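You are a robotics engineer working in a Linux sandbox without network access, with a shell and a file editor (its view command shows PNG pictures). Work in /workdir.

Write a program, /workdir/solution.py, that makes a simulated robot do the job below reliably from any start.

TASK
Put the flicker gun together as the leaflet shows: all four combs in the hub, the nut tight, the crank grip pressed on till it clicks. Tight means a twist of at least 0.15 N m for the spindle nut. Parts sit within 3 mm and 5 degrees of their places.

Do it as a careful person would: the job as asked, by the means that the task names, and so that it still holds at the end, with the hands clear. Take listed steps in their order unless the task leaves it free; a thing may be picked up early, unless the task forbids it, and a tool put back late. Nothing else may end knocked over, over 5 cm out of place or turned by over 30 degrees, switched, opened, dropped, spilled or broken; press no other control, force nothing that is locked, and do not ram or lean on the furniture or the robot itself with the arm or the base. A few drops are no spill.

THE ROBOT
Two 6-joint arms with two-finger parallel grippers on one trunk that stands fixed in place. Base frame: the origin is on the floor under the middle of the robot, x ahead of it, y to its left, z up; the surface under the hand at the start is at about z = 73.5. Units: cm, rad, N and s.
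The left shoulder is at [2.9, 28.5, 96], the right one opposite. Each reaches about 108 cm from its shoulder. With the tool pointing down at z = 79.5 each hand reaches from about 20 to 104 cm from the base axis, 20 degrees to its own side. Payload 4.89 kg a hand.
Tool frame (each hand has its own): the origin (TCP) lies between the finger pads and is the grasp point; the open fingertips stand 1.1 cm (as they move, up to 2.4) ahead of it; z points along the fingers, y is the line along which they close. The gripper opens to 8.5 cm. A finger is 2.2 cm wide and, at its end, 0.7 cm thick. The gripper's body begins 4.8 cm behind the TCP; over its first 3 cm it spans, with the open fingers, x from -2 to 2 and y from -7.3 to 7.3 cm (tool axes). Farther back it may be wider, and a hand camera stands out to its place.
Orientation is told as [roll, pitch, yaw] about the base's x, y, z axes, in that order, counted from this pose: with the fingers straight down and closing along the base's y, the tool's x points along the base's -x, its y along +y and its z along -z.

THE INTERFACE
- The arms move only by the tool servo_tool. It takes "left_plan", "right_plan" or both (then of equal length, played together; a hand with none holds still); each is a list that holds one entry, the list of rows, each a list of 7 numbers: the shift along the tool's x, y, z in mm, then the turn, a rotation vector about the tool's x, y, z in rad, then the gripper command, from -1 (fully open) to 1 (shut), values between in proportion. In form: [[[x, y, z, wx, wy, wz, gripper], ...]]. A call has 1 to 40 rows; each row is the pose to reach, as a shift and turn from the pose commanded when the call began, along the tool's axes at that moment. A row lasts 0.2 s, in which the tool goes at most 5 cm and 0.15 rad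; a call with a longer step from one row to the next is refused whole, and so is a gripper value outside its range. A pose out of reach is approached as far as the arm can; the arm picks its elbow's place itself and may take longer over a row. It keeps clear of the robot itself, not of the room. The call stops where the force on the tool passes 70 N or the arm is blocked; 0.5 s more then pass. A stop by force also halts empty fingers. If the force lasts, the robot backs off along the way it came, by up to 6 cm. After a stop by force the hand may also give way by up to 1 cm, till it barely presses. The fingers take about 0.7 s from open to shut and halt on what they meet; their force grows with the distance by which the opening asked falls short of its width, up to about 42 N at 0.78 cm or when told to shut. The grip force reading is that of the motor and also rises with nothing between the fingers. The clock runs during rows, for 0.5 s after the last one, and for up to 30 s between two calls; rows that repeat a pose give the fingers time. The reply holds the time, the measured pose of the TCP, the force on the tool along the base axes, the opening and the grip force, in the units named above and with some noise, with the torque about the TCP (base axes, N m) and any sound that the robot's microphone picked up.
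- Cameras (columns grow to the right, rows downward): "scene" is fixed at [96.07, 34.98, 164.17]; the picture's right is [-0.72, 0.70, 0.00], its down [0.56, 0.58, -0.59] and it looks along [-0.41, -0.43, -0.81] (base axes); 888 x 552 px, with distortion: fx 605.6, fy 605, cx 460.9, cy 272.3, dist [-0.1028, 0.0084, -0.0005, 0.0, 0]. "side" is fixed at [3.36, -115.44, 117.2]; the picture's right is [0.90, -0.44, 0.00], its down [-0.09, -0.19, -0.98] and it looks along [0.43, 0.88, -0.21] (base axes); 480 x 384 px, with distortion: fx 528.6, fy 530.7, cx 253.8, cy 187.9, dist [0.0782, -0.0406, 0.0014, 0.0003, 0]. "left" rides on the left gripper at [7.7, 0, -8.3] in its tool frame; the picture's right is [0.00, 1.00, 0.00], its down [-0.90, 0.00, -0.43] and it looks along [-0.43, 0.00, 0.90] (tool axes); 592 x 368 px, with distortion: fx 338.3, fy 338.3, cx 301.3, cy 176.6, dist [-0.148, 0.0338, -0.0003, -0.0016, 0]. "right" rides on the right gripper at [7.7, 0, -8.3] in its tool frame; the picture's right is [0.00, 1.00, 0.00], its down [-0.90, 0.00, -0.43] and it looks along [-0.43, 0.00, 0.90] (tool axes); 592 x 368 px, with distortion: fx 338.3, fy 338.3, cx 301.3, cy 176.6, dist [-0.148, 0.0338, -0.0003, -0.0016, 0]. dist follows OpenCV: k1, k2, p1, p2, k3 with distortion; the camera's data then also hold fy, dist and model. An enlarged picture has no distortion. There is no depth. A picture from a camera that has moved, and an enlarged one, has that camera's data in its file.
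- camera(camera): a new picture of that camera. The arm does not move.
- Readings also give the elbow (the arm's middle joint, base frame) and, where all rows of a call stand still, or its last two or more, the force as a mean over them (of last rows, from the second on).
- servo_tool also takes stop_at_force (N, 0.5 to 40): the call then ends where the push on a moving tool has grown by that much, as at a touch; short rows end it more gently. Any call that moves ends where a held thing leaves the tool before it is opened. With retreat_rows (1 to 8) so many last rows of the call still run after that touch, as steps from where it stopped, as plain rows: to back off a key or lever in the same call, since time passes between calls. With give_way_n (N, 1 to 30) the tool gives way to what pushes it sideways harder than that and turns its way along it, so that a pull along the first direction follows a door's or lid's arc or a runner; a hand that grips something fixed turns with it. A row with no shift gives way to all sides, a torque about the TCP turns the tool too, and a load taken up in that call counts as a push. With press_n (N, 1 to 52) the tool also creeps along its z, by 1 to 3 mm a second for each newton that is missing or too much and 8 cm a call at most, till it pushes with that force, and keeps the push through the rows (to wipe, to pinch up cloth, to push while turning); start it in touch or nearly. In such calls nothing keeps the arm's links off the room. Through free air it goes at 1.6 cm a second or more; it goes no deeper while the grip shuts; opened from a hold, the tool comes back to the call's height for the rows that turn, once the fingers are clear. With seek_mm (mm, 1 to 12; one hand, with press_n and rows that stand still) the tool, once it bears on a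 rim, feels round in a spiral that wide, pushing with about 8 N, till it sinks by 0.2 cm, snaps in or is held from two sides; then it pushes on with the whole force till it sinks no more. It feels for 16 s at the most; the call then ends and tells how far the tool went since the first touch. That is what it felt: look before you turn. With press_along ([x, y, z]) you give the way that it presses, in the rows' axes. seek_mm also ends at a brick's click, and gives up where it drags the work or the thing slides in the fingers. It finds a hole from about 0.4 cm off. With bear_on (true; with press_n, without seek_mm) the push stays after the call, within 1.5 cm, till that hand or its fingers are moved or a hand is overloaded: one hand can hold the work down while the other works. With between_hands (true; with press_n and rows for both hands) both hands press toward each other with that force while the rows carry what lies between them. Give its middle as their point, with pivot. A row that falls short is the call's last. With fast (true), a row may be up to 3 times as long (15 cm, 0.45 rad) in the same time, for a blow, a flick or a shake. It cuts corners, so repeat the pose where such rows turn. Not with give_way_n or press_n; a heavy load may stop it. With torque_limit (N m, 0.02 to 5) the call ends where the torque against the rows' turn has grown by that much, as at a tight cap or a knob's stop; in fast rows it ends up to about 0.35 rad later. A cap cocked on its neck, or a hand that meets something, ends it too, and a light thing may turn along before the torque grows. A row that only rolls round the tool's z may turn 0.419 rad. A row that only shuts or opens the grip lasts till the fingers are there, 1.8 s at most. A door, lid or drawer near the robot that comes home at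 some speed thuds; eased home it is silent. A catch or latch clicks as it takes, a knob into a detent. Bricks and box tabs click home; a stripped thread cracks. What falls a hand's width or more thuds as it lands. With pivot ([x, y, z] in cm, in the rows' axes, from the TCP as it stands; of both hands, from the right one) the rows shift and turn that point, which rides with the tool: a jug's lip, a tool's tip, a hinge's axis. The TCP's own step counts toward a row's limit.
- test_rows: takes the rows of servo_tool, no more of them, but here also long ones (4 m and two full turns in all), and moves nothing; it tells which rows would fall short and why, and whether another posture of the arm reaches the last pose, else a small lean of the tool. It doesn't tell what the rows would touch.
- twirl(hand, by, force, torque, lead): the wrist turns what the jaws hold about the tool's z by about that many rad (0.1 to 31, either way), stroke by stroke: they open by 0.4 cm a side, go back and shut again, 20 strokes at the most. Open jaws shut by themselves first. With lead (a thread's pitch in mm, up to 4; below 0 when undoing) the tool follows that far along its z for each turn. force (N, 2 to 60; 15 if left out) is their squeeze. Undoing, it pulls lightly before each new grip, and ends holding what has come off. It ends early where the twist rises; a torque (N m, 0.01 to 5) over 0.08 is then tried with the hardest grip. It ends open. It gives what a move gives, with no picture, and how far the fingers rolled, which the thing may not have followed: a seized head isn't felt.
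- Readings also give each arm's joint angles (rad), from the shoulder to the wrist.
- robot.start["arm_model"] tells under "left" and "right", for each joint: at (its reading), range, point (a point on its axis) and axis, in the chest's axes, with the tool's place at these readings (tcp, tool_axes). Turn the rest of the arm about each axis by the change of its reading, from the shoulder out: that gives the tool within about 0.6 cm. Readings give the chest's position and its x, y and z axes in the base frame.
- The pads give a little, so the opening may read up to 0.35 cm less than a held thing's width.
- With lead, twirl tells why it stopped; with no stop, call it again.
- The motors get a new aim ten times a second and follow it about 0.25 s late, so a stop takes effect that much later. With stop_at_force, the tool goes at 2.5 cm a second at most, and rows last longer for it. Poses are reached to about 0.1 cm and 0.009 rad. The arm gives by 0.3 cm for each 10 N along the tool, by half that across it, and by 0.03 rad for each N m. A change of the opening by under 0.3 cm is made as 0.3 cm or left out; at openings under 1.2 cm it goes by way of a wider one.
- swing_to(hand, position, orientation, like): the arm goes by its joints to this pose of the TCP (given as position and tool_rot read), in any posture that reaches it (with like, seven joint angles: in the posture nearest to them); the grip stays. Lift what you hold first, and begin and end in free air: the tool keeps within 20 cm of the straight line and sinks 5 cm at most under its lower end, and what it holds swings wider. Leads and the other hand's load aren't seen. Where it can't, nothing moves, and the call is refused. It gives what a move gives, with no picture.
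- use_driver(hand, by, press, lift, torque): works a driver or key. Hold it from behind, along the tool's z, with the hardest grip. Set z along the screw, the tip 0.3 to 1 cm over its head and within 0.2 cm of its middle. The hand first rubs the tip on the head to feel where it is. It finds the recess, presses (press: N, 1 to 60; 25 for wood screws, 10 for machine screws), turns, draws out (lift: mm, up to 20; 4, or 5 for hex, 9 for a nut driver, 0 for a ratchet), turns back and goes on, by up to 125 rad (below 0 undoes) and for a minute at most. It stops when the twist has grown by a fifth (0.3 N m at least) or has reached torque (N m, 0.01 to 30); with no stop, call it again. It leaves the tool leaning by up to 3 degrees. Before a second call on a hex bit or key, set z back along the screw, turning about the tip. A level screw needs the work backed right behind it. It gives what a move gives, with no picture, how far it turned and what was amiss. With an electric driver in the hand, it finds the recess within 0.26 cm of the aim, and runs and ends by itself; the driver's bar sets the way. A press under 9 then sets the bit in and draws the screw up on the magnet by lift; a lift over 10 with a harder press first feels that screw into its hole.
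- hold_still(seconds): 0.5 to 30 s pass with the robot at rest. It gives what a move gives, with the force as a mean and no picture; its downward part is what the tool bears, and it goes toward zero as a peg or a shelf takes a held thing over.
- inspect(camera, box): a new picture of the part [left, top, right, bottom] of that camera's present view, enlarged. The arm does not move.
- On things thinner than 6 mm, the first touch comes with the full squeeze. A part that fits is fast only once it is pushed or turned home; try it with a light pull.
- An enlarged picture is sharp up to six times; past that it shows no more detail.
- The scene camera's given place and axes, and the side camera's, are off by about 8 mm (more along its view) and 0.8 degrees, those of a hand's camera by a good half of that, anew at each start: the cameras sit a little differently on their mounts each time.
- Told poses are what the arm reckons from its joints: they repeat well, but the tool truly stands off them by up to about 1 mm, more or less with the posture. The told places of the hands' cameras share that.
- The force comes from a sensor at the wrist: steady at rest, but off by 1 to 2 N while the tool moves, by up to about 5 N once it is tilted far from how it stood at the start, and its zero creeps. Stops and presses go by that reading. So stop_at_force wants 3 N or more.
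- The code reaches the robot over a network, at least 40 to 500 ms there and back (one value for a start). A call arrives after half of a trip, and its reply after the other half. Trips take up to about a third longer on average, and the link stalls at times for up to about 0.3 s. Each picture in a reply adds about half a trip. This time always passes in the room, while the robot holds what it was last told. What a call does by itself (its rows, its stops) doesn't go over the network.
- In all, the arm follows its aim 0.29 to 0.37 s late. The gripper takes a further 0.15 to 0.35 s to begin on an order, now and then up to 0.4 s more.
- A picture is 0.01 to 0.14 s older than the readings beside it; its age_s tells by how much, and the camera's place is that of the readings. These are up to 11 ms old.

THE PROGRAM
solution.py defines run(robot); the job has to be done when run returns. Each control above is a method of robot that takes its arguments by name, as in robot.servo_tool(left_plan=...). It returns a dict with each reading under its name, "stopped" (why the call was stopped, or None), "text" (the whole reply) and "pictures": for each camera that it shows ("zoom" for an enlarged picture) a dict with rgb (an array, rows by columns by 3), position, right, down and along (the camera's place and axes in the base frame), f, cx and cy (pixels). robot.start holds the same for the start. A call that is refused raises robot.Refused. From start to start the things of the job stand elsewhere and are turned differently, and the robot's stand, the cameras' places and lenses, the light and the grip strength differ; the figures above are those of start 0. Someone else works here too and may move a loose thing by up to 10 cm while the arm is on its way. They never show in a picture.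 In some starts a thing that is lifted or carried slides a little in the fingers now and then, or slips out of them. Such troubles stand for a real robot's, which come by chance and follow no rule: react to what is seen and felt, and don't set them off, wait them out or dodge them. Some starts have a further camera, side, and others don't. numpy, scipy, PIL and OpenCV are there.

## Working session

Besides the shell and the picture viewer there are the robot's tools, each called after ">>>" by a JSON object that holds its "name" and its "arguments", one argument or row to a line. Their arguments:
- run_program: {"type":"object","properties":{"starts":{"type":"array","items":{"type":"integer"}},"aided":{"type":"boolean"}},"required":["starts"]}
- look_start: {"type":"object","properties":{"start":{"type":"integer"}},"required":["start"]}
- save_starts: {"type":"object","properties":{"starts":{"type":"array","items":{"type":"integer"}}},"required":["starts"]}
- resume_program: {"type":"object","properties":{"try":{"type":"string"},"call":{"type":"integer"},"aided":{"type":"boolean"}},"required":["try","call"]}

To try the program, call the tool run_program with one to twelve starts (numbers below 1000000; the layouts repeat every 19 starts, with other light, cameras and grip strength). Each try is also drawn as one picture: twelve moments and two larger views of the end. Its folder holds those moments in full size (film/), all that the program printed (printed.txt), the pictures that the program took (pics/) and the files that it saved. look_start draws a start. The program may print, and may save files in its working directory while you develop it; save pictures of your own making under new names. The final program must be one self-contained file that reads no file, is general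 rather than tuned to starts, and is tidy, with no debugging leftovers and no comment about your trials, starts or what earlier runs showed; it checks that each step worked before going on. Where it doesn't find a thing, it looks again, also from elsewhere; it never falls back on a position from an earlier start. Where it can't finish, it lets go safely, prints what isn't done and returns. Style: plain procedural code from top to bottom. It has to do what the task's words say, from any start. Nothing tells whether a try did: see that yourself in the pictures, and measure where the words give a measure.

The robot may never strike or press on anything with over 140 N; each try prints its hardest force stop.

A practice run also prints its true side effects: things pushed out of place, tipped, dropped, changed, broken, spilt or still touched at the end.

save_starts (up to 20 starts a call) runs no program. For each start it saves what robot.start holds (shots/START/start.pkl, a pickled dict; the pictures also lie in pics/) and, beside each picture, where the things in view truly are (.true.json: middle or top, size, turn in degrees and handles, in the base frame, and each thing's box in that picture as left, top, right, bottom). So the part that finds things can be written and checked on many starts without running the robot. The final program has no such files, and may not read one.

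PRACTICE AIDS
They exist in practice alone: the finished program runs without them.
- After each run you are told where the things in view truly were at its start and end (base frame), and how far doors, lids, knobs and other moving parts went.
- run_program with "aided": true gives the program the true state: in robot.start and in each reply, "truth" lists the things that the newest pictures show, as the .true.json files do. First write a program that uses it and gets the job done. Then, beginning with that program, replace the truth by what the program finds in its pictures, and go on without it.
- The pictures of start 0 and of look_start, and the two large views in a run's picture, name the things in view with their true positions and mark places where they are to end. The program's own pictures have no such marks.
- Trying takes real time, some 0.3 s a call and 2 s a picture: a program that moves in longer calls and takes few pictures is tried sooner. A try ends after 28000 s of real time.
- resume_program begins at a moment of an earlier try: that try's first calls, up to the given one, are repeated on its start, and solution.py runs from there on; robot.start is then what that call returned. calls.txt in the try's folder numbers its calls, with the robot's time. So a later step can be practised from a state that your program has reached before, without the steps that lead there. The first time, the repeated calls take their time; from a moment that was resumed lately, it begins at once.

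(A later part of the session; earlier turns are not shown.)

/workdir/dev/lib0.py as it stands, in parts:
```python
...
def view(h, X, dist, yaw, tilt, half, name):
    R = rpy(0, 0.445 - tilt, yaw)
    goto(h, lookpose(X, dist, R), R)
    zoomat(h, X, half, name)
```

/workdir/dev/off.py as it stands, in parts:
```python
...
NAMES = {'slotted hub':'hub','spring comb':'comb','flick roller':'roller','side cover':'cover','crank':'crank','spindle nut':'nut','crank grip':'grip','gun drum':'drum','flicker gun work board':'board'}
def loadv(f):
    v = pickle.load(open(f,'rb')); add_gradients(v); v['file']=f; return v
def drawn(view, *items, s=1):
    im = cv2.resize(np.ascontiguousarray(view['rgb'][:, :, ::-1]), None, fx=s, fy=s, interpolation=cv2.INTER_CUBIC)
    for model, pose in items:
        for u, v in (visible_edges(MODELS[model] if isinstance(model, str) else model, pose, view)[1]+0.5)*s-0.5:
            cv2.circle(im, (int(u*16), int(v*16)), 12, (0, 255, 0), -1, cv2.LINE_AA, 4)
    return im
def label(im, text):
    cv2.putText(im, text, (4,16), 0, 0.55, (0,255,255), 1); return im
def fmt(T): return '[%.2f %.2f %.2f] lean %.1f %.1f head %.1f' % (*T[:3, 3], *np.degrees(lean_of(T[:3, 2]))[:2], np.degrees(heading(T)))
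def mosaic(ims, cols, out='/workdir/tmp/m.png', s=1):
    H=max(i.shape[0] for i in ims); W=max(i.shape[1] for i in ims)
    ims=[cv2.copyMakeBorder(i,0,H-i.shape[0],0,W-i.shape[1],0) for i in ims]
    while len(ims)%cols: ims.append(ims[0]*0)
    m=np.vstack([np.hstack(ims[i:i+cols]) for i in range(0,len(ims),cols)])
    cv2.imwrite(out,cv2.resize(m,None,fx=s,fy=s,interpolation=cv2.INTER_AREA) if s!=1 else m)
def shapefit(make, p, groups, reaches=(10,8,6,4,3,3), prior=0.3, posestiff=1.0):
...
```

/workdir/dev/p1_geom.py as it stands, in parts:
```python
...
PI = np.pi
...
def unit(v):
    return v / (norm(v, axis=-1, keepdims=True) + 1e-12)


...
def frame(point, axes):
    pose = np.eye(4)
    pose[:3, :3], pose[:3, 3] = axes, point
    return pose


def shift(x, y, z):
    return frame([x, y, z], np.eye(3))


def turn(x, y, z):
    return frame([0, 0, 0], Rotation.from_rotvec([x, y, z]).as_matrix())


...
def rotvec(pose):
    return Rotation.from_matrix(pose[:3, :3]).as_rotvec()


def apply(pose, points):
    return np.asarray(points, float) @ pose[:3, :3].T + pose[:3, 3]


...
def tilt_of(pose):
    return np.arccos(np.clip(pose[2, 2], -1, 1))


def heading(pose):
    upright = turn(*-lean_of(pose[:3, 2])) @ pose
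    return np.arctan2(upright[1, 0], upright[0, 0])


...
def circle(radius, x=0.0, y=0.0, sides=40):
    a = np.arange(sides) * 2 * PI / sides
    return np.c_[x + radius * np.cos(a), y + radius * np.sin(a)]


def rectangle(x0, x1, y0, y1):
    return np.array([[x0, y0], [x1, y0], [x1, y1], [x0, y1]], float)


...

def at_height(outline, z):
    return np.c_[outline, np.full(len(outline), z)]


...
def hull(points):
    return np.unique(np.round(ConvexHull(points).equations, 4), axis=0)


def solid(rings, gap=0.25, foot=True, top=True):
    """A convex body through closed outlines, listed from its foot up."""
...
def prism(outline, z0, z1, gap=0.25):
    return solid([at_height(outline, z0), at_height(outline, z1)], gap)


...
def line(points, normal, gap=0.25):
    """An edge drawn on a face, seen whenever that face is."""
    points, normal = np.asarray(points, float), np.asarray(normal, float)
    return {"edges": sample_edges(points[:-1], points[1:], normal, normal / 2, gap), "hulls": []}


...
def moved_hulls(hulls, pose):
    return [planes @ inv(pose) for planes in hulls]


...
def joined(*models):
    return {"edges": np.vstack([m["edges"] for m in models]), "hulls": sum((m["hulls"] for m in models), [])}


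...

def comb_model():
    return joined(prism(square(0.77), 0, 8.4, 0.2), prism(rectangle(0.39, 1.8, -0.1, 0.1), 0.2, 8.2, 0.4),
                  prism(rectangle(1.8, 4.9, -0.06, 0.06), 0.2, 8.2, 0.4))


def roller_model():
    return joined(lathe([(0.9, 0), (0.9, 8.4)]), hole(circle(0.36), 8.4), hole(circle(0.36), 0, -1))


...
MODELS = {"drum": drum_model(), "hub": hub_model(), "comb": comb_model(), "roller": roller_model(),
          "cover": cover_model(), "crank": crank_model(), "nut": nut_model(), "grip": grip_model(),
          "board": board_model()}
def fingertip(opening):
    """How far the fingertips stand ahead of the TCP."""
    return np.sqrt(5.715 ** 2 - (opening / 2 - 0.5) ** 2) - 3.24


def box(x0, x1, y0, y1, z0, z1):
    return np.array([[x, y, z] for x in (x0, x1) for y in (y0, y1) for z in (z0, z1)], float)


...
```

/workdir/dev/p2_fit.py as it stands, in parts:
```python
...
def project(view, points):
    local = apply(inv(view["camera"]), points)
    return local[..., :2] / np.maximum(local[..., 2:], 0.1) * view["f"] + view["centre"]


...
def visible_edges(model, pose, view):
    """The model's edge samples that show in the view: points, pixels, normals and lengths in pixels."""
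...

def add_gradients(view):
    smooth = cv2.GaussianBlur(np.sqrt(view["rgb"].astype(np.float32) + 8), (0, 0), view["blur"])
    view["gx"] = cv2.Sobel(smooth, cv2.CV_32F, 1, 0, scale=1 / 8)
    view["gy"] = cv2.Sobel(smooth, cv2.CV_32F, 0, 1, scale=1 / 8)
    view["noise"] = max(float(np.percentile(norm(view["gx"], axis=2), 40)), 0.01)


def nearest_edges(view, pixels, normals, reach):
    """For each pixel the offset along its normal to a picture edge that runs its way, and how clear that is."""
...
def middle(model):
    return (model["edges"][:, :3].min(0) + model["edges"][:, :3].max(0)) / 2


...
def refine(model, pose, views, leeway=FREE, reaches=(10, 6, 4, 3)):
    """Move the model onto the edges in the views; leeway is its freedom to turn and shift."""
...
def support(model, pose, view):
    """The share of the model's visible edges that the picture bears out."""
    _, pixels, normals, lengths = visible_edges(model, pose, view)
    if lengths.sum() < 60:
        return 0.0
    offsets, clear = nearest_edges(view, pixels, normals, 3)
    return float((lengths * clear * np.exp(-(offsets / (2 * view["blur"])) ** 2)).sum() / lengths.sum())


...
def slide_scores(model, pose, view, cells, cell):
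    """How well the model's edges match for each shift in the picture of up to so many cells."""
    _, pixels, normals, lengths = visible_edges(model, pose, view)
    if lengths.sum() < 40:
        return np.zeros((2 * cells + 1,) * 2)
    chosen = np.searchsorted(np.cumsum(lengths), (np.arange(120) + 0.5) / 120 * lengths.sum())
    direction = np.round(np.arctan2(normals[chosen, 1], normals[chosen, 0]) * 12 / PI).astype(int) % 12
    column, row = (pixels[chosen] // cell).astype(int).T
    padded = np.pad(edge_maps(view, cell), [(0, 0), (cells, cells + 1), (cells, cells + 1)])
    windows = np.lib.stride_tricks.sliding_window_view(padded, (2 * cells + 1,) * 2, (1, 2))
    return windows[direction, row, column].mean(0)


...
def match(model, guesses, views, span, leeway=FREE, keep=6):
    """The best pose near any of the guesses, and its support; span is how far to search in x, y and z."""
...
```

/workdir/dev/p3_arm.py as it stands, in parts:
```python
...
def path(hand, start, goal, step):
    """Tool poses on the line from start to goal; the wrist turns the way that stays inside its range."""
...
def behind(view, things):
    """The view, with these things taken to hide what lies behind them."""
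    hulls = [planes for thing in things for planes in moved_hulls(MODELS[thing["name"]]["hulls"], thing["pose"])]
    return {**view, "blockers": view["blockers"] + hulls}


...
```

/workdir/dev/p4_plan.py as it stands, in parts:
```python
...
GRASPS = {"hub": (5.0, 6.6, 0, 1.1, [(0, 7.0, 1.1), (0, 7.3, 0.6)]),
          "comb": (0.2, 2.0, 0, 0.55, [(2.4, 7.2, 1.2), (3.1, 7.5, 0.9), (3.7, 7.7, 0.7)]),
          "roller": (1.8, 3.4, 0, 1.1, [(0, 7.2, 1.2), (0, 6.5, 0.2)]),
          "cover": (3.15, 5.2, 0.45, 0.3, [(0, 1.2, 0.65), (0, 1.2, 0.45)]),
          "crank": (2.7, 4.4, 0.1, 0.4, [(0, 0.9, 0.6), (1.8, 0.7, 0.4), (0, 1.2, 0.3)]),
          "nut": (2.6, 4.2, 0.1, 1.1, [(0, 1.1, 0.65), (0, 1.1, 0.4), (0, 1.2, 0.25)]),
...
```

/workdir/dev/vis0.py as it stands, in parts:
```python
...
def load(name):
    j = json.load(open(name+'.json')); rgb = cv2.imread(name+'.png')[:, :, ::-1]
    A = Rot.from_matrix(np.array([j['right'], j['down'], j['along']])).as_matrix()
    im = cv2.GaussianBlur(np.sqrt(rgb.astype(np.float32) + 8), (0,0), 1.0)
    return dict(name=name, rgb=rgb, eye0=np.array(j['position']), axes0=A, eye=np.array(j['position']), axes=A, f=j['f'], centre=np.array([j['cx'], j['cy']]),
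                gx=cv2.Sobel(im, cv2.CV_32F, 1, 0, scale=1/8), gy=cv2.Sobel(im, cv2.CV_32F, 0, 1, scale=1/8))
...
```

View /workdir/tmp/m.png

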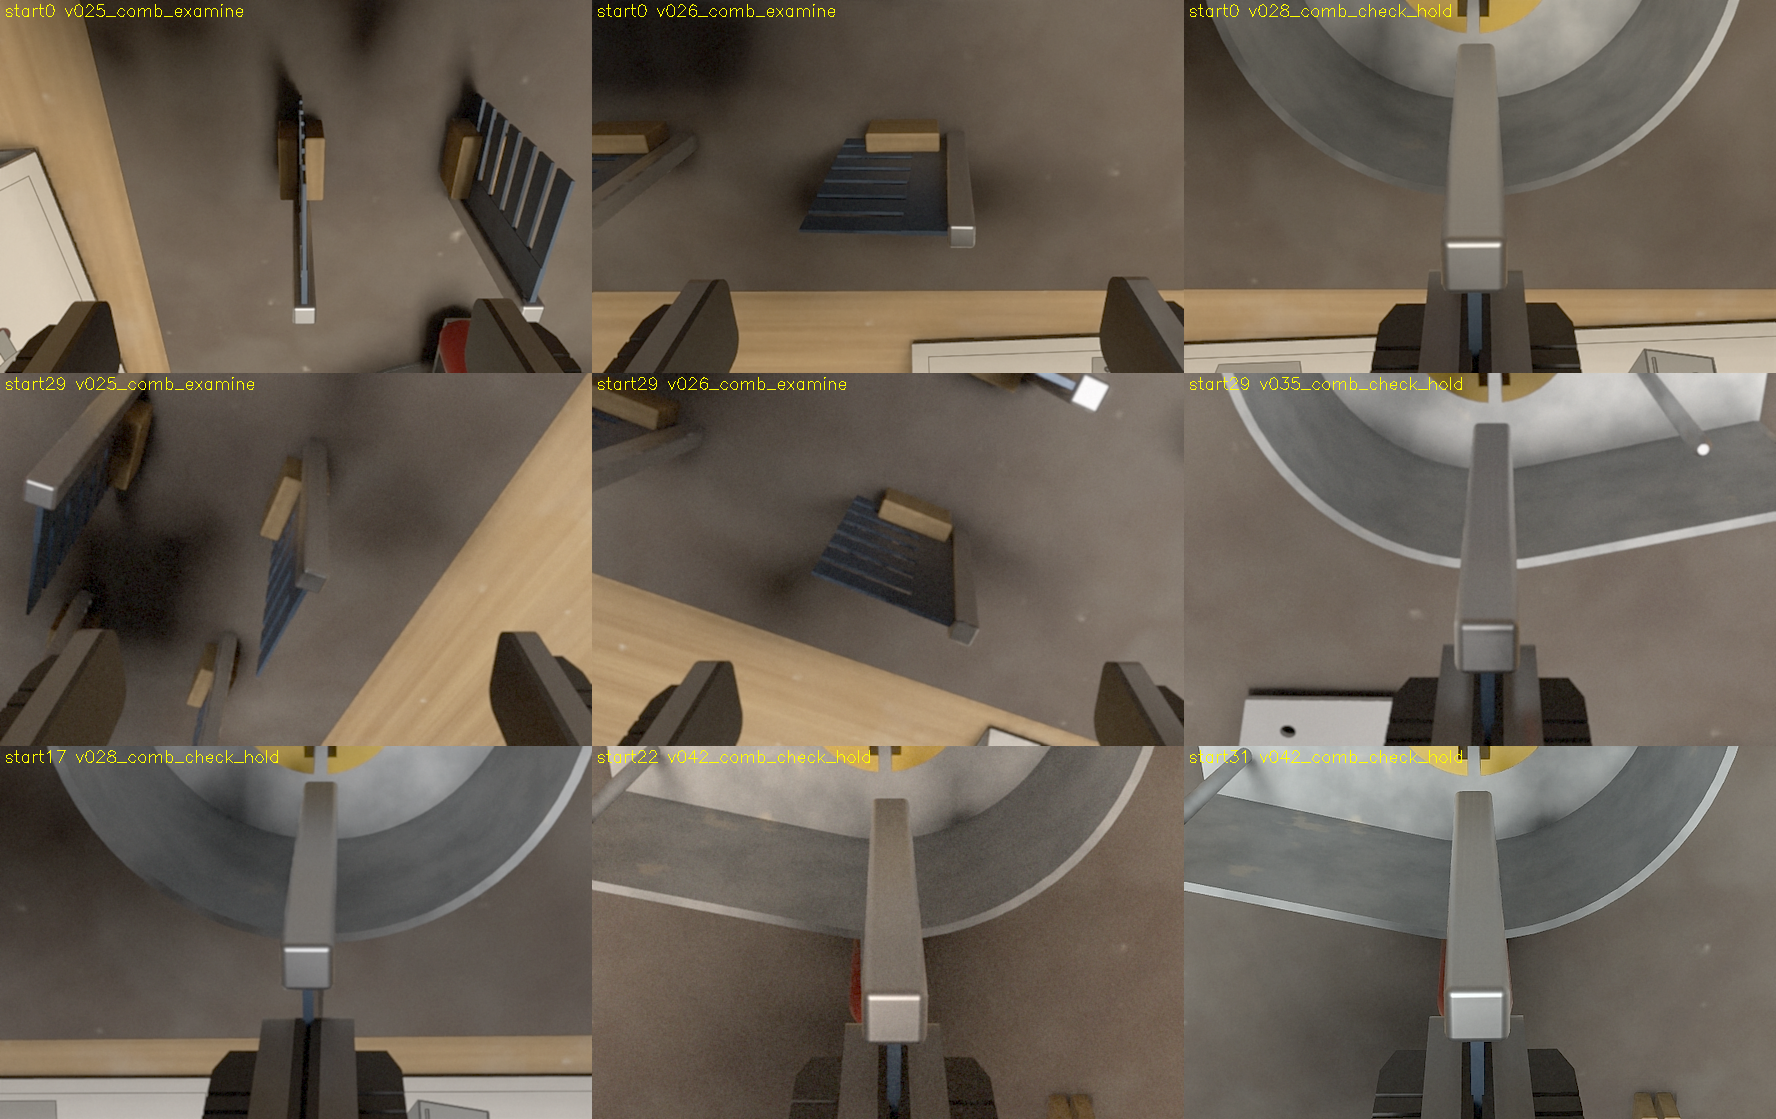

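```bash
cd /workdir; cat > tmp/fin.py <<'E'
exec(open('/workdir/dev/off.py').read())
groups=[]
for d in sorted(glob.glob('runs/011_*')):
    fs=sorted(glob.glob(d+'/*comb_take.pkl'))
    for f in fs:
        k=int(f.split('/v')[-1][:3])
        vs=[loadv(glob.glob(d+'/v%03d*.pkl'%j)[0]) for j in (k-2,k-1,k)]
        v=vs[-1]
        t=min((t for t in v['loose'] if t['name']=='comb'),key=lambda t:norm(apply(t['pose'],[2.4,0,8])[:2]-v['tool'][:2,3]))
        others=[o for o in v['loose'] if o is not t]
        vs=[behind(u,others) for u in vs]
        groups.append([t['pose'],[{k:x for k,x in u.items()} for u in vs]])
print(len(groups))
pickle.dump(groups,open('tmp/combs.pkl','wb'))
ims=[]
X,Z=np.meshgrid(np.arange(-1,5.6,0.02),np.arange(9,-0.6,-0.02))
for pose,vs in groups:
    for v in vs[:2]:
        eye=apply(inv(pose),v['camera'][:3,3]); s=abs(unit(eye-[2,0,4])[1])
        if s>0.5:
            px=project(v,apply(pose,np.dstack([X,0*X+0.06*np.sign(eye[1]),Z]))).astype(np.float32)
            ims.append((255*(cv2.remap(v['rgb'],px[...,0],px[...,1],cv2.INTER_CUBIC)/255.)**0.5).astype(np.uint8)[...,::-1])
print(len(ims))
avg=np.mean(ims,0); avg=np.clip((avg-60)*2.5,0,255).astype(np.uint8)
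for x in range(0,6): cv2.line(avg,(int((x+1)*50),0),(int((x+1)*50),10),(0,255,0))
for z in range(0,9): cv2.line(avg,(0,int((9-z)*50)),(10,int((9-z)*50)),(0,255,0))
mosaic([avg]+[np.ascontiguousarray(i) for i in ims[:4]],5)
E
python3 tmp/fin.py
```

```text
37
11
```

View /workdir/tmp/m.png

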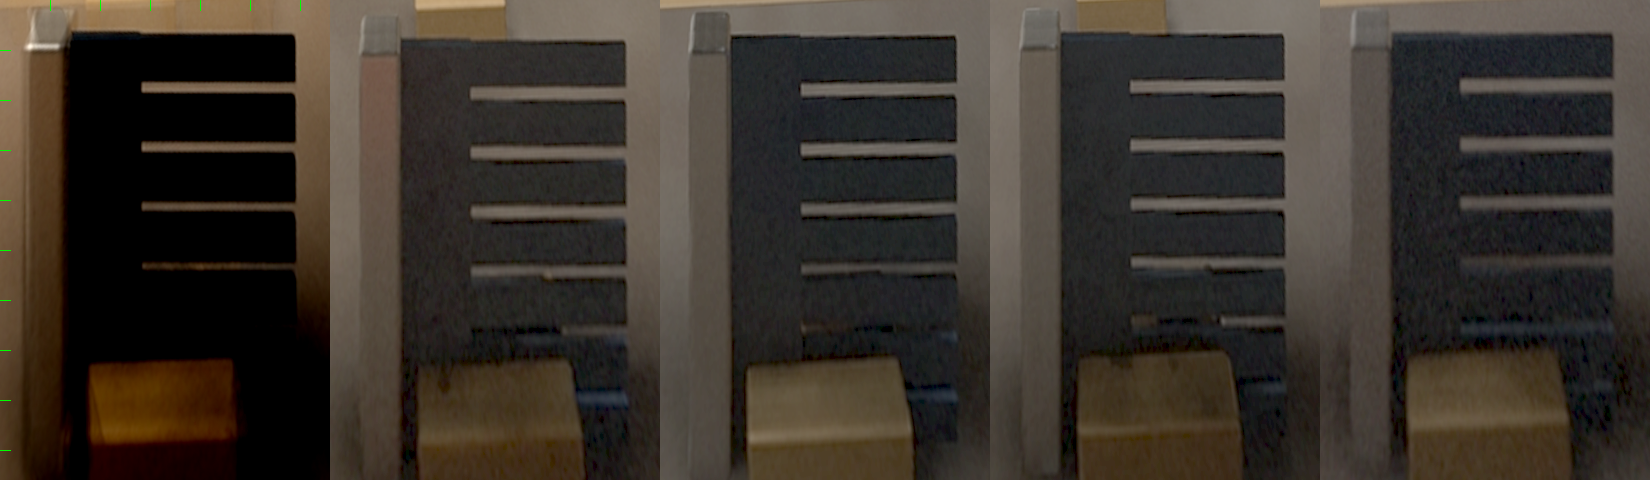

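```bash
cd /workdir; cat > tmp/combfit.py <<'E'
exec(open('/workdir/dev/off.py').read())
groups=pickle.load(open('tmp/combs.pkl','rb'))
def bevelled(half, cut):
    corner = np.array([[half, half - cut], [half - cut, half]])
    return np.vstack([corner @ turn(0, 0, -k * PI / 2)[:2, :2] for k in range(4)])
def make(p):
    a,c,L,z0,z1,w,x1,x2,t1,t2=p
    spine=solid([at_height(bevelled(h,k),z) for h,k,z in ((a-c,0.01,0),(a,c,c),(a,c,L-c),(a-c,0.01,L))],0.213)
    tines=[prism(rectangle(x1,x2,-t2,t2),z,z+w,0.417) for z in np.linspace(z0,z1-w,7)]
    return joined(spine,prism(rectangle(a,x1,-t1,t1),z0,z1,0.417),*tines)
old=MODELS['comb']
for g in groups:
    v=g[1][0]; b=[t for t in v['truth'] if NAMES.get(t['name'])=='board']
    P=g[0]@shift(0,0,0)
    yaw=heading(P); base=shift(P[0,3],P[1,3],74.4)@turn(0,0,-PI/2)
    for u in g[1]: u['blockers']=u['blockers']+moved_hulls([hull(box(1.2,4.2,s*0.15,s*0.95,0,2)) for s in (1,-1)],base)
q0=[np.mean([support(old,g[0],v) for v in g[1]]) for g in groups]
p=[0.39,0.05,8.4,0.2,8.2,0.86,1.8,4.9,0.1,0.06]
before=[g[0].copy() for g in groups]
p=shapefit(make,p,groups,reaches=(4,3,3,2,2),prior=[0.05,0.02,0.1,0.1,0.1,0.1,0.1,0.1,0.02,0.02])
print(p.round(3))
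m=make(p)
q1=[np.mean([support(m,g[0],v) for v in g[1]]) for g in groups]
print(np.round(q0,2)); print(np.round(q1,2))
print(np.mean([(inv(b)@g[0])[:3,3] for b,g in zip(before,groups)],0), np.mean([g[0][2,3] for g in groups]), np.std([g[0][2,3] for g in groups]))
print([fmt(g[0]) for g in groups[:6]])
pickle.dump(groups,open('tmp/combs2.pkl','wb'))
mosaic([drawn(v,(m,groups[k][0]),s=1) for k in (0,10) for v in groups[k][1]],3)
E
time python3 tmp/combfit.py
```

```text
[ 0.383 -0.     8.357  0.207  8.171  0.798  1.796  4.881  0.084  0.058]
[0.56 0.49 0.56 0.64 0.56 0.66 0.53 0.54 0.49 0.55 0.56 0.48 0.54 0.56
 0.57 0.68 0.68 0.41 0.45 0.43 0.69 0.51 0.49 0.44 0.73 0.56 0.65 0.65
 0.64 0.59 0.67 0.59 0.59 0.61 0.67 0.61 0.63]
[0.61 0.56 0.6  0.75 0.59 0.7  0.54 0.69 0.6  0.63 0.67 0.67 0.64 0.64
 0.65 0.68 0.72 0.46 0.51 0.54 0.75 0.67 0.55 0.5  0.76 0.57 0.73 0.73
 0.71 0.61 0.69 0.61 0.63 0.63 0.72 0.64 0.62]
[0.00522958 0.0053027  0.04069375] 74.41897578353296 0.09144008930377544
['[74.49 -24.48 74.33] lean 2.6 -0.1 head -88.7', '[74.44 -36.51 74.32] lean 2.4 0.2 head -88.7', '[67.04 -24.45 74.34] lean 2.6 -0.2 head -89.3', '[66.88 -36.49 74.53] lean 2.6 0.2 head -89.1', '[74.49 -19.34 74.64] lean 2.6 0.1 head -90.9', '[74.63 -31.31 74.45] lean 2.8 0.2 head -92.0']
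real	0m9.068s
user	0m10.535s
sys	0m1.771s
```

View /workdir/tmp/m.png

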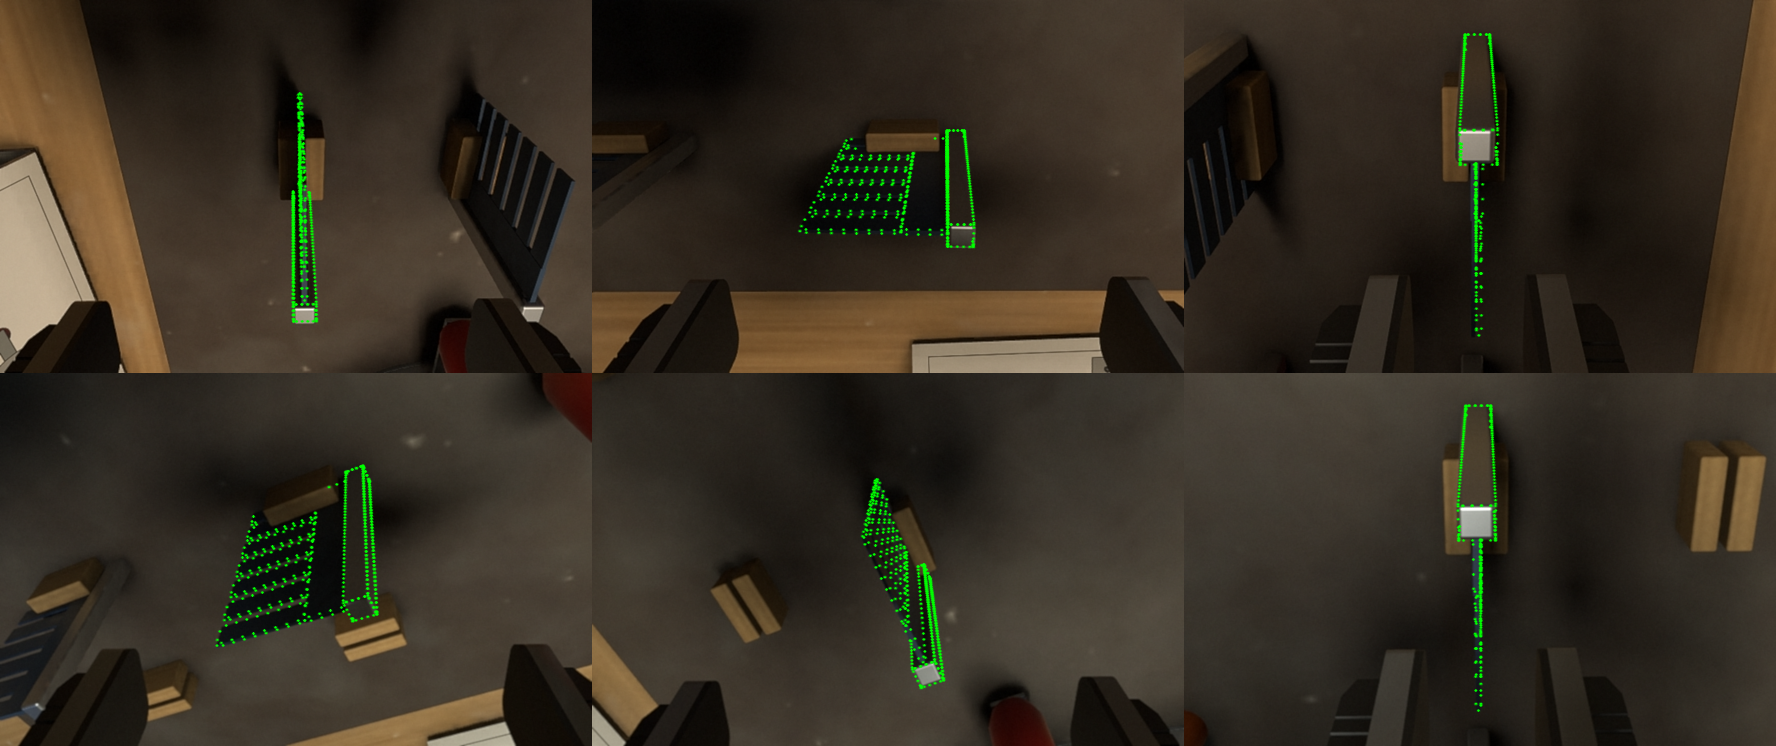

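```bash
cd /workdir; cp dev/p*.py dev/old/; for f in dev/old/p[1-6]_*.py; do :; done
python3 - <<'E'
import re
p='/workdir/dev/p1_geom.py'; s=open(p).read()
a=s.index('def comb_model'); b=s.index('def roller_model')
s=s[:a]+'''def comb_model():
    tines = [prism(rectangle(1.8, 4.89, -0.06, 0.06), z, z + 0.8, 0.4) for z in 0.2 + 1.2 * np.arange(7)]
    spine = [at_height(bevelled(side, cut), z) for side, cut, z in
             ((0.73, 0.01, 0), (0.8, 0.035, 0.035), (0.8, 0.035, 8.365), (0.73, 0.01, 8.4))]
    return joined(solid(spine, 0.2), prism(rectangle(0.39, 1.8, -0.09, 0.09), 0.2, 8.2, 0.4), *tines)


'''+s[b:]
s=s.replace('''def at_height(outline, z):''','''def bevelled(side, cut):
    corner = side / 2 - np.array([[0, cut], [cut, 0]])
    return np.vstack([corner @ turn(0, 0, -k * PI / 2)[:2, :2] for k in range(4)])


def at_height(outline, z):''')
open(p,'w').write(s)
p='/workdir/dev/p2_fit.py'; s=open(p).read()
s=s.replace('''def add_gradients(view):''','''def shares(normals, lengths):
    """How much each edge sample counts in a match; edges that run in a rare direction count more."""
    spread = normals.T @ (normals * lengths[:, None]) / lengths.sum() + 0.1 * np.eye(2)
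    weights = lengths * (normals @ inv(spread) * normals).sum(1)
    return weights / weights.sum()


def add_gradients(view):''')
s=s.replace('''    return float((lengths * clear * np.exp(-(offsets / (2 * view["blur"])) ** 2)).sum() / lengths.sum())''','''    return float((shares(normals, lengths) * clear * np.exp(-(offsets / 2) ** 2)).sum())''')
s=s.replace('''np.searchsorted(np.cumsum(lengths), (np.arange(120) + 0.5) / 120 * lengths.sum())''','''np.searchsorted(np.cumsum(shares(normals, lengths)), (np.arange(120) + 0.5) / 120)''')
s=s.replace('(0, 0), view["blur"])','(0, 0), 1.0)')
open(p,'w').write(s)
E
cat > tmp/hold.py <<'E'
exec(open('/workdir/dev/off.py').read())
exec(open('/workdir/tmp/holdf.py').read())
ims=[]
for f in sorted(glob.glob('/workdir/runs/01[01]_*/*%s_check_hold.pkl'%sys.argv[1])):
    v=loadv(f); n=v['held']['name']; d=os.path.dirname(f); P=v['tool']@v['held']['pose']; c=apply(P,middle(MODELS[n]))
    ts=[t for g in (f,)+tuple(glob.glob(d+'/v%03d*.pkl'%(int(f.split('/v')[-1][:3])+1))) for t in pickle.load(open(g,'rb'))['truth'] if NAMES.get(t['name'])==n and norm(np.array(t['centre'])-c)<3]
    t0=time.process_time()
    pose,kept,q=seen_in_hand(n,v['held']['pose'],[v])
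    dd=v['tool'][:3,:3].T@(np.array(ts[0]['centre'])-c) if ts else np.full(3,np.nan)
    est=apply(pose,middle(MODELS[n]))-apply(v['held']['pose'],middle(MODELS[n]))
    print(f.split('/')[-2][:3],f.split('/')[-2][9:].ljust(2),f.split('/')[-1][:4],'true %5.2f %5.2f %5.2f t%s'%(*dd,ts[0]['tilt'] if ts else '?'),'| est %5.2f %5.2f %5.2f'%tuple(est),'rot %5.1f %5.1f %5.1f'%tuple(np.degrees(rotvec(pose@inv(v['held']['pose'])))),'tilt %.1f'%np.degrees(tilt_of(v['tool']@pose)),'q %.2f %.2f'%(kept,q),'cpu %.1f'%(time.process_time()-t0))
    ims.append(label(drawn(v,(n,v['tool']@pose)),f.split('/')[-2]+f.split('/')[-1][:4]))
pickle.dump(ims,open('tmp/hold_ims.pkl','wb'))
E
cat > tmp/holdf.py <<'E'
def seen_in_hand(name, in_hand, views):
    model = MODELS[name]
    axis = in_hand[:3, 2]
    across = unit(np.cross([0, 1, 0], axis))
    pinch = frame([0, 0, fingertip(GRASPS[name][0]) - 1], np.c_[across, np.cross(axis, across), axis])
    views = [{**view, "camera": inv(view["tool"] @ pinch) @ view["camera"],
              "blockers": moved_hulls(view["blockers"], inv(view["tool"] @ pinch))} for view in views]
    pose, spin = inv(pinch) @ in_hand, 0.1 if name in ("hub", "cover", "crank") else 0.002
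    spun = [pose @ turn(0, 0, angle) for angle in spin * np.linspace(-2.4, 2.4, 13 if spin > 0.01 else 1)]
    pose = match(model, spun, views, (0, 0, 0), np.array([0.002, 0.002, spin, 0.02, 0.02, 0.02]), 3)[0]
    kept = np.mean([support(model, pose, view) for view in views])
    leeway = np.array([0.005, 0.1, spin, 0.05, 0.02, 0.3])
    guesses = [shift(0, 0, -slide) @ turn(0, angle, 0) @ pose for slide in np.arange(-0.2, 2.5, 0.2) for angle in np.linspace(-0.24, 0.24, 13)]
    slid, quality = match(model, guesses, views, (0, 0, 0), leeway, 10)
    return pinch @ slid, kept, quality
E
python3 tmp/hold.py comb
```

```text
010 4  v028 true  0.01 -0.05 -0.10 t0 | est  0.23  0.01  0.45 rot   0.2   5.3   0.3 tilt 5.5 q 0.70 0.67 cpu 0.5
010 4  v035 true -0.12  0.06 -0.13 t1 | est -0.11  0.04  0.12 rot  -0.1  -0.0   0.4 tilt 0.5 q 0.59 0.72 cpu 0.5
010 4  v046 true  0.10 -0.01  0.01 t0 | est  0.02  0.01  0.03 rot   0.1   0.0   0.2 tilt 0.0 q 0.62 0.68 cpu 0.5
010 4  v055 true -0.06  0.08 -0.05 t2 | est  0.31  0.02 -0.02 rot   0.2   5.3   0.2 tilt 4.7 q 0.45 0.65 cpu 0.4
011 0  v028 true  0.02  0.03  0.01 t0 | est  0.32 -0.07  0.91 rot  -0.0   8.6   0.2 tilt 8.8 q 0.54 0.69 cpu 0.4
011 0  v035 true  0.05 -0.01 -0.10 t0 | est -0.06 -0.09  0.22 rot  -0.1   0.0   0.2 tilt 0.1 q 0.49 0.63 cpu 0.4
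011 0  v042 true -0.11 -0.01  0.37 t4 | est -0.40 -0.05  1.07 rot  -0.0  -3.8   0.2 tilt 3.8 q 0.32 0.67 cpu 0.5
011 0  v049 true -0.13  0.04  0.39 t5 | est -0.25 -0.08  0.51 rot  -0.1  -5.0   0.2 tilt 4.9 q 0.35 0.56 cpu 0.4
011 11 v028 true -0.05  0.00  0.17 t0 | est -0.10  0.10  0.17 rot  -0.0  -0.5   0.4 tilt 0.7 q 0.41 0.67 cpu 0.5
011 11 v035 true -0.09 -0.05 -0.01 t0 | est -0.11  0.08 -0.02 rot   0.3  -0.9   0.4 tilt 0.8 q 0.49 0.67 cpu 0.5
011 11 v042 true -0.18 -0.01  0.07 t0 | est -0.11  0.09  0.02 rot  -0.2  -1.1   0.4 tilt 1.0 q 0.54 0.67 cpu 0.5
011 11 v049 true -0.12  0.01 -0.01 t1 | est  0.15  0.12  0.25 rot   0.0   3.6   0.5 tilt 3.3 q 0.44 0.52 cpu 0.5
011 13 v028 true -0.11 -0.03  0.38 t4 | est -0.13 -0.04  0.31 rot   0.0  -4.0   0.2 tilt 4.1 q 0.25 0.65 cpu 0.4
011 13 v035 true  0.02  0.01  0.04 t0 | est  0.03 -0.06  0.01 rot   0.0  -0.5   0.2 tilt 0.7 q 0.51 0.65 cpu 0.4
011 13 v042 true  0.02 -0.03 -0.01 t0 | est -0.09 -0.06  0.33 rot   0.1   0.3   0.2 tilt 0.3 q 0.46 0.65 cpu 0.4
011 13 v049 true  0.08 -0.02  0.03 t0 | est -0.18 -0.05  0.55 rot   0.2   0.9   0.2 tilt 0.9 q 0.52 0.61 cpu 0.5
011 17 v028 true -0.34  0.13  1.85 t1 | est -0.20  0.06  1.60 rot  -0.2  -1.1   0.4 tilt 1.1 q 0.21 0.57 cpu 0.5
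011 21 v028 true  0.02 -0.08 -0.07 t0 | est -0.07  0.02  0.18 rot   0.2  -0.1   0.3 tilt 0.2 q 0.48 0.59 cpu 0.5
011 21 v035 true -0.07 -0.03 -0.08 t0 | est  0.11  0.02  0.26 rot  -0.1   3.0   0.3 tilt 3.1 q 0.58 0.60 cpu 0.5
011 21 v042 true -0.03  0.02 -0.12 t0 | est -0.07  0.03  0.11 rot  -0.1  -0.1   0.3 tilt 0.1 q 0.58 0.61 cpu 0.5
011 21 v049 true  0.09  0.00 -0.01 t0 | est -0.16  0.04  0.48 rot   0.1   0.6   0.3 tilt 0.3 q 0.50 0.63 cpu 0.5
011 22 v028 true -0.05 -0.05 -0.13 t0 | est  0.33  0.06  0.56 rot  -0.1   9.1   0.4 tilt 9.2 q 0.36 0.68 cpu 0.5
011 22 v035 true  0.01  0.03 -0.05 t0 | est -0.03  0.06 -0.17 rot   0.1  -1.1   0.3 tilt 1.2 q 0.50 0.63 cpu 0.5
011 22 v042 true -0.07  0.04 -0.00 t1 | est  0.01  0.06 -0.20 rot   0.0  -1.9   0.4 tilt 2.0 q 0.48 0.64 cpu 0.5
011 26 v028 true  0.07  0.01 -0.17 t0 | est -0.10  0.01  0.20 rot  -0.2   0.2   0.3 tilt 0.4 q 0.55 0.63 cpu 0.4
011 26 v035 true  0.01  0.11  0.04 t2 | est -0.09 -0.00  0.31 rot  -0.1  -2.1   0.3 tilt 2.4 q 0.33 0.65 cpu 0.4
011 29 v028 true -0.05  0.01 -0.22 t0 | est -0.02  0.06 -0.26 rot  -0.1  -1.2   0.4 tilt 1.0 q 0.33 0.67 cpu 0.5
011 29 v035 true  0.05  0.01 -0.08 t1 | est -0.09  0.08  0.04 rot  -0.3  -0.8   0.4 tilt 0.7 q 0.55 0.65 cpu 0.5
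011 31 v028 true -0.01 -0.06 -0.11 t0 | est  0.43 -0.03  0.86 rot   0.2   9.8   0.3 tilt 9.9 q 0.57 0.70 cpu 0.6
011 31 v035 true -0.03 -0.01  0.15 t3 | est  0.55 -0.03  1.31 rot   0.2  10.1   0.3 tilt 10.1 q 0.36 0.66 cpu 0.5
011 31 v042 true -0.02 -0.01 -0.10 t0 | est  0.44 -0.04  0.71 rot   0.3   9.2   0.3 tilt 9.3 q 0.55 0.68 cpu 0.6
011 33 v028 true  0.07 -0.07  0.04 t0 | est -0.00 -0.00  0.01 rot   0.3  -0.8   0.3 tilt 0.8 q 0.41 0.57 cpu 0.5
011 33 v035 true -0.06  0.01  0.47 t3 | est -0.13  0.01  0.49 rot   0.1  -3.5   0.3 tilt 3.4 q 0.26 0.53 cpu 0.5
011 5  v028 true -0.07 -0.07 -0.09 t0 | est -0.12 -0.00  0.15 rot  -0.2   0.1   0.3 tilt 0.5 q 0.56 0.64 cpu 0.5
011 5  v035 true  0.01  0.03 -0.05 t0 | est -0.09 -0.02  0.14 rot   0.0  -0.2   0.3 tilt 0.4 q 0.49 0.62 cpu 0.5
011 5  v042 true -0.06 -0.01 -0.20 t0 | est -0.10 -0.01  0.10 rot   0.1  -0.1   0.3 tilt 0.2 q 0.54 0.60 cpu 0.5
011 5  v049 true  0.00  0.02 -0.02 t0 | est -0.01 -0.02 -0.08 rot   0.0  -0.8   0.2 tilt 0.6 q 0.57 0.62 cpu 0.5
011 9  v028 true -0.16 -0.03  0.27 t4 | est -0.21  0.01  0.49 rot  -0.1  -3.7   0.3 tilt 4.0 q 0.27 0.57 cpu 0.5
011 9  v035 true -0.05  0.04  0.19 t2 | est  0.45  0.01  1.11 rot  -0.0   9.2   0.3 tilt 9.5 q 0.32 0.64 cpu 0.5
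011 9  v042 true  0.05 -0.05 -0.16 t0 | est -0.02  0.03 -0.05 rot  -0.1  -0.4   0.4 tilt 0.2 q 0.56 0.63 cpu 0.5
011 9  v049 true -0.10 -0.06 -0.06 t2 | est -0.21  0.02  0.26 rot  -0.1  -1.8   0.3 tilt 2.1 q 0.44 0.60 cpu 0.5
```

```bash
cd /workdir; cat > tmp/hold2.py <<'E'
exec(open('/workdir/dev/off.py').read())
ims=[]
for f in ['011_start31/v028','011_start22/v028','011_start0/v028','011_start13/v049']:
    v=loadv(glob.glob('runs/'+f+'*.pkl')[0]); P=v['tool']@v['held']['pose']
    P=refine(MODELS['comb'],P,[v],np.array([0.005,0.005,0.005,0.03,0.03,0.01]),(10,6,4))
    v['rgb']=(255*(v['rgb']/255.)**0.6).astype(np.uint8)
    im=cv2.resize(np.ascontiguousarray(v['rgb'][:,:,::-1]),None,fx=3,fy=3,interpolation=cv2.INTER_CUBIC)
    pts,px,nr,ln=visible_edges(MODELS['comb'],P,v); off,cl=nearest_edges(v,px,nr,3)
    for p,n,o,c in zip(px,nr,off,cl):
        a=(p+0.5)*3-0.5; cv2.circle(im,tuple((a*16).astype(int)),24,(0,255,0) if c>0.5 and abs(o)<1.2 else (0,0,255),-1,cv2.LINE_AA,4)
    ims.append(im[:,680:1110])
mosaic(ims,4)
E
python3 tmp/hold2.py
```

```text
(no output)
```

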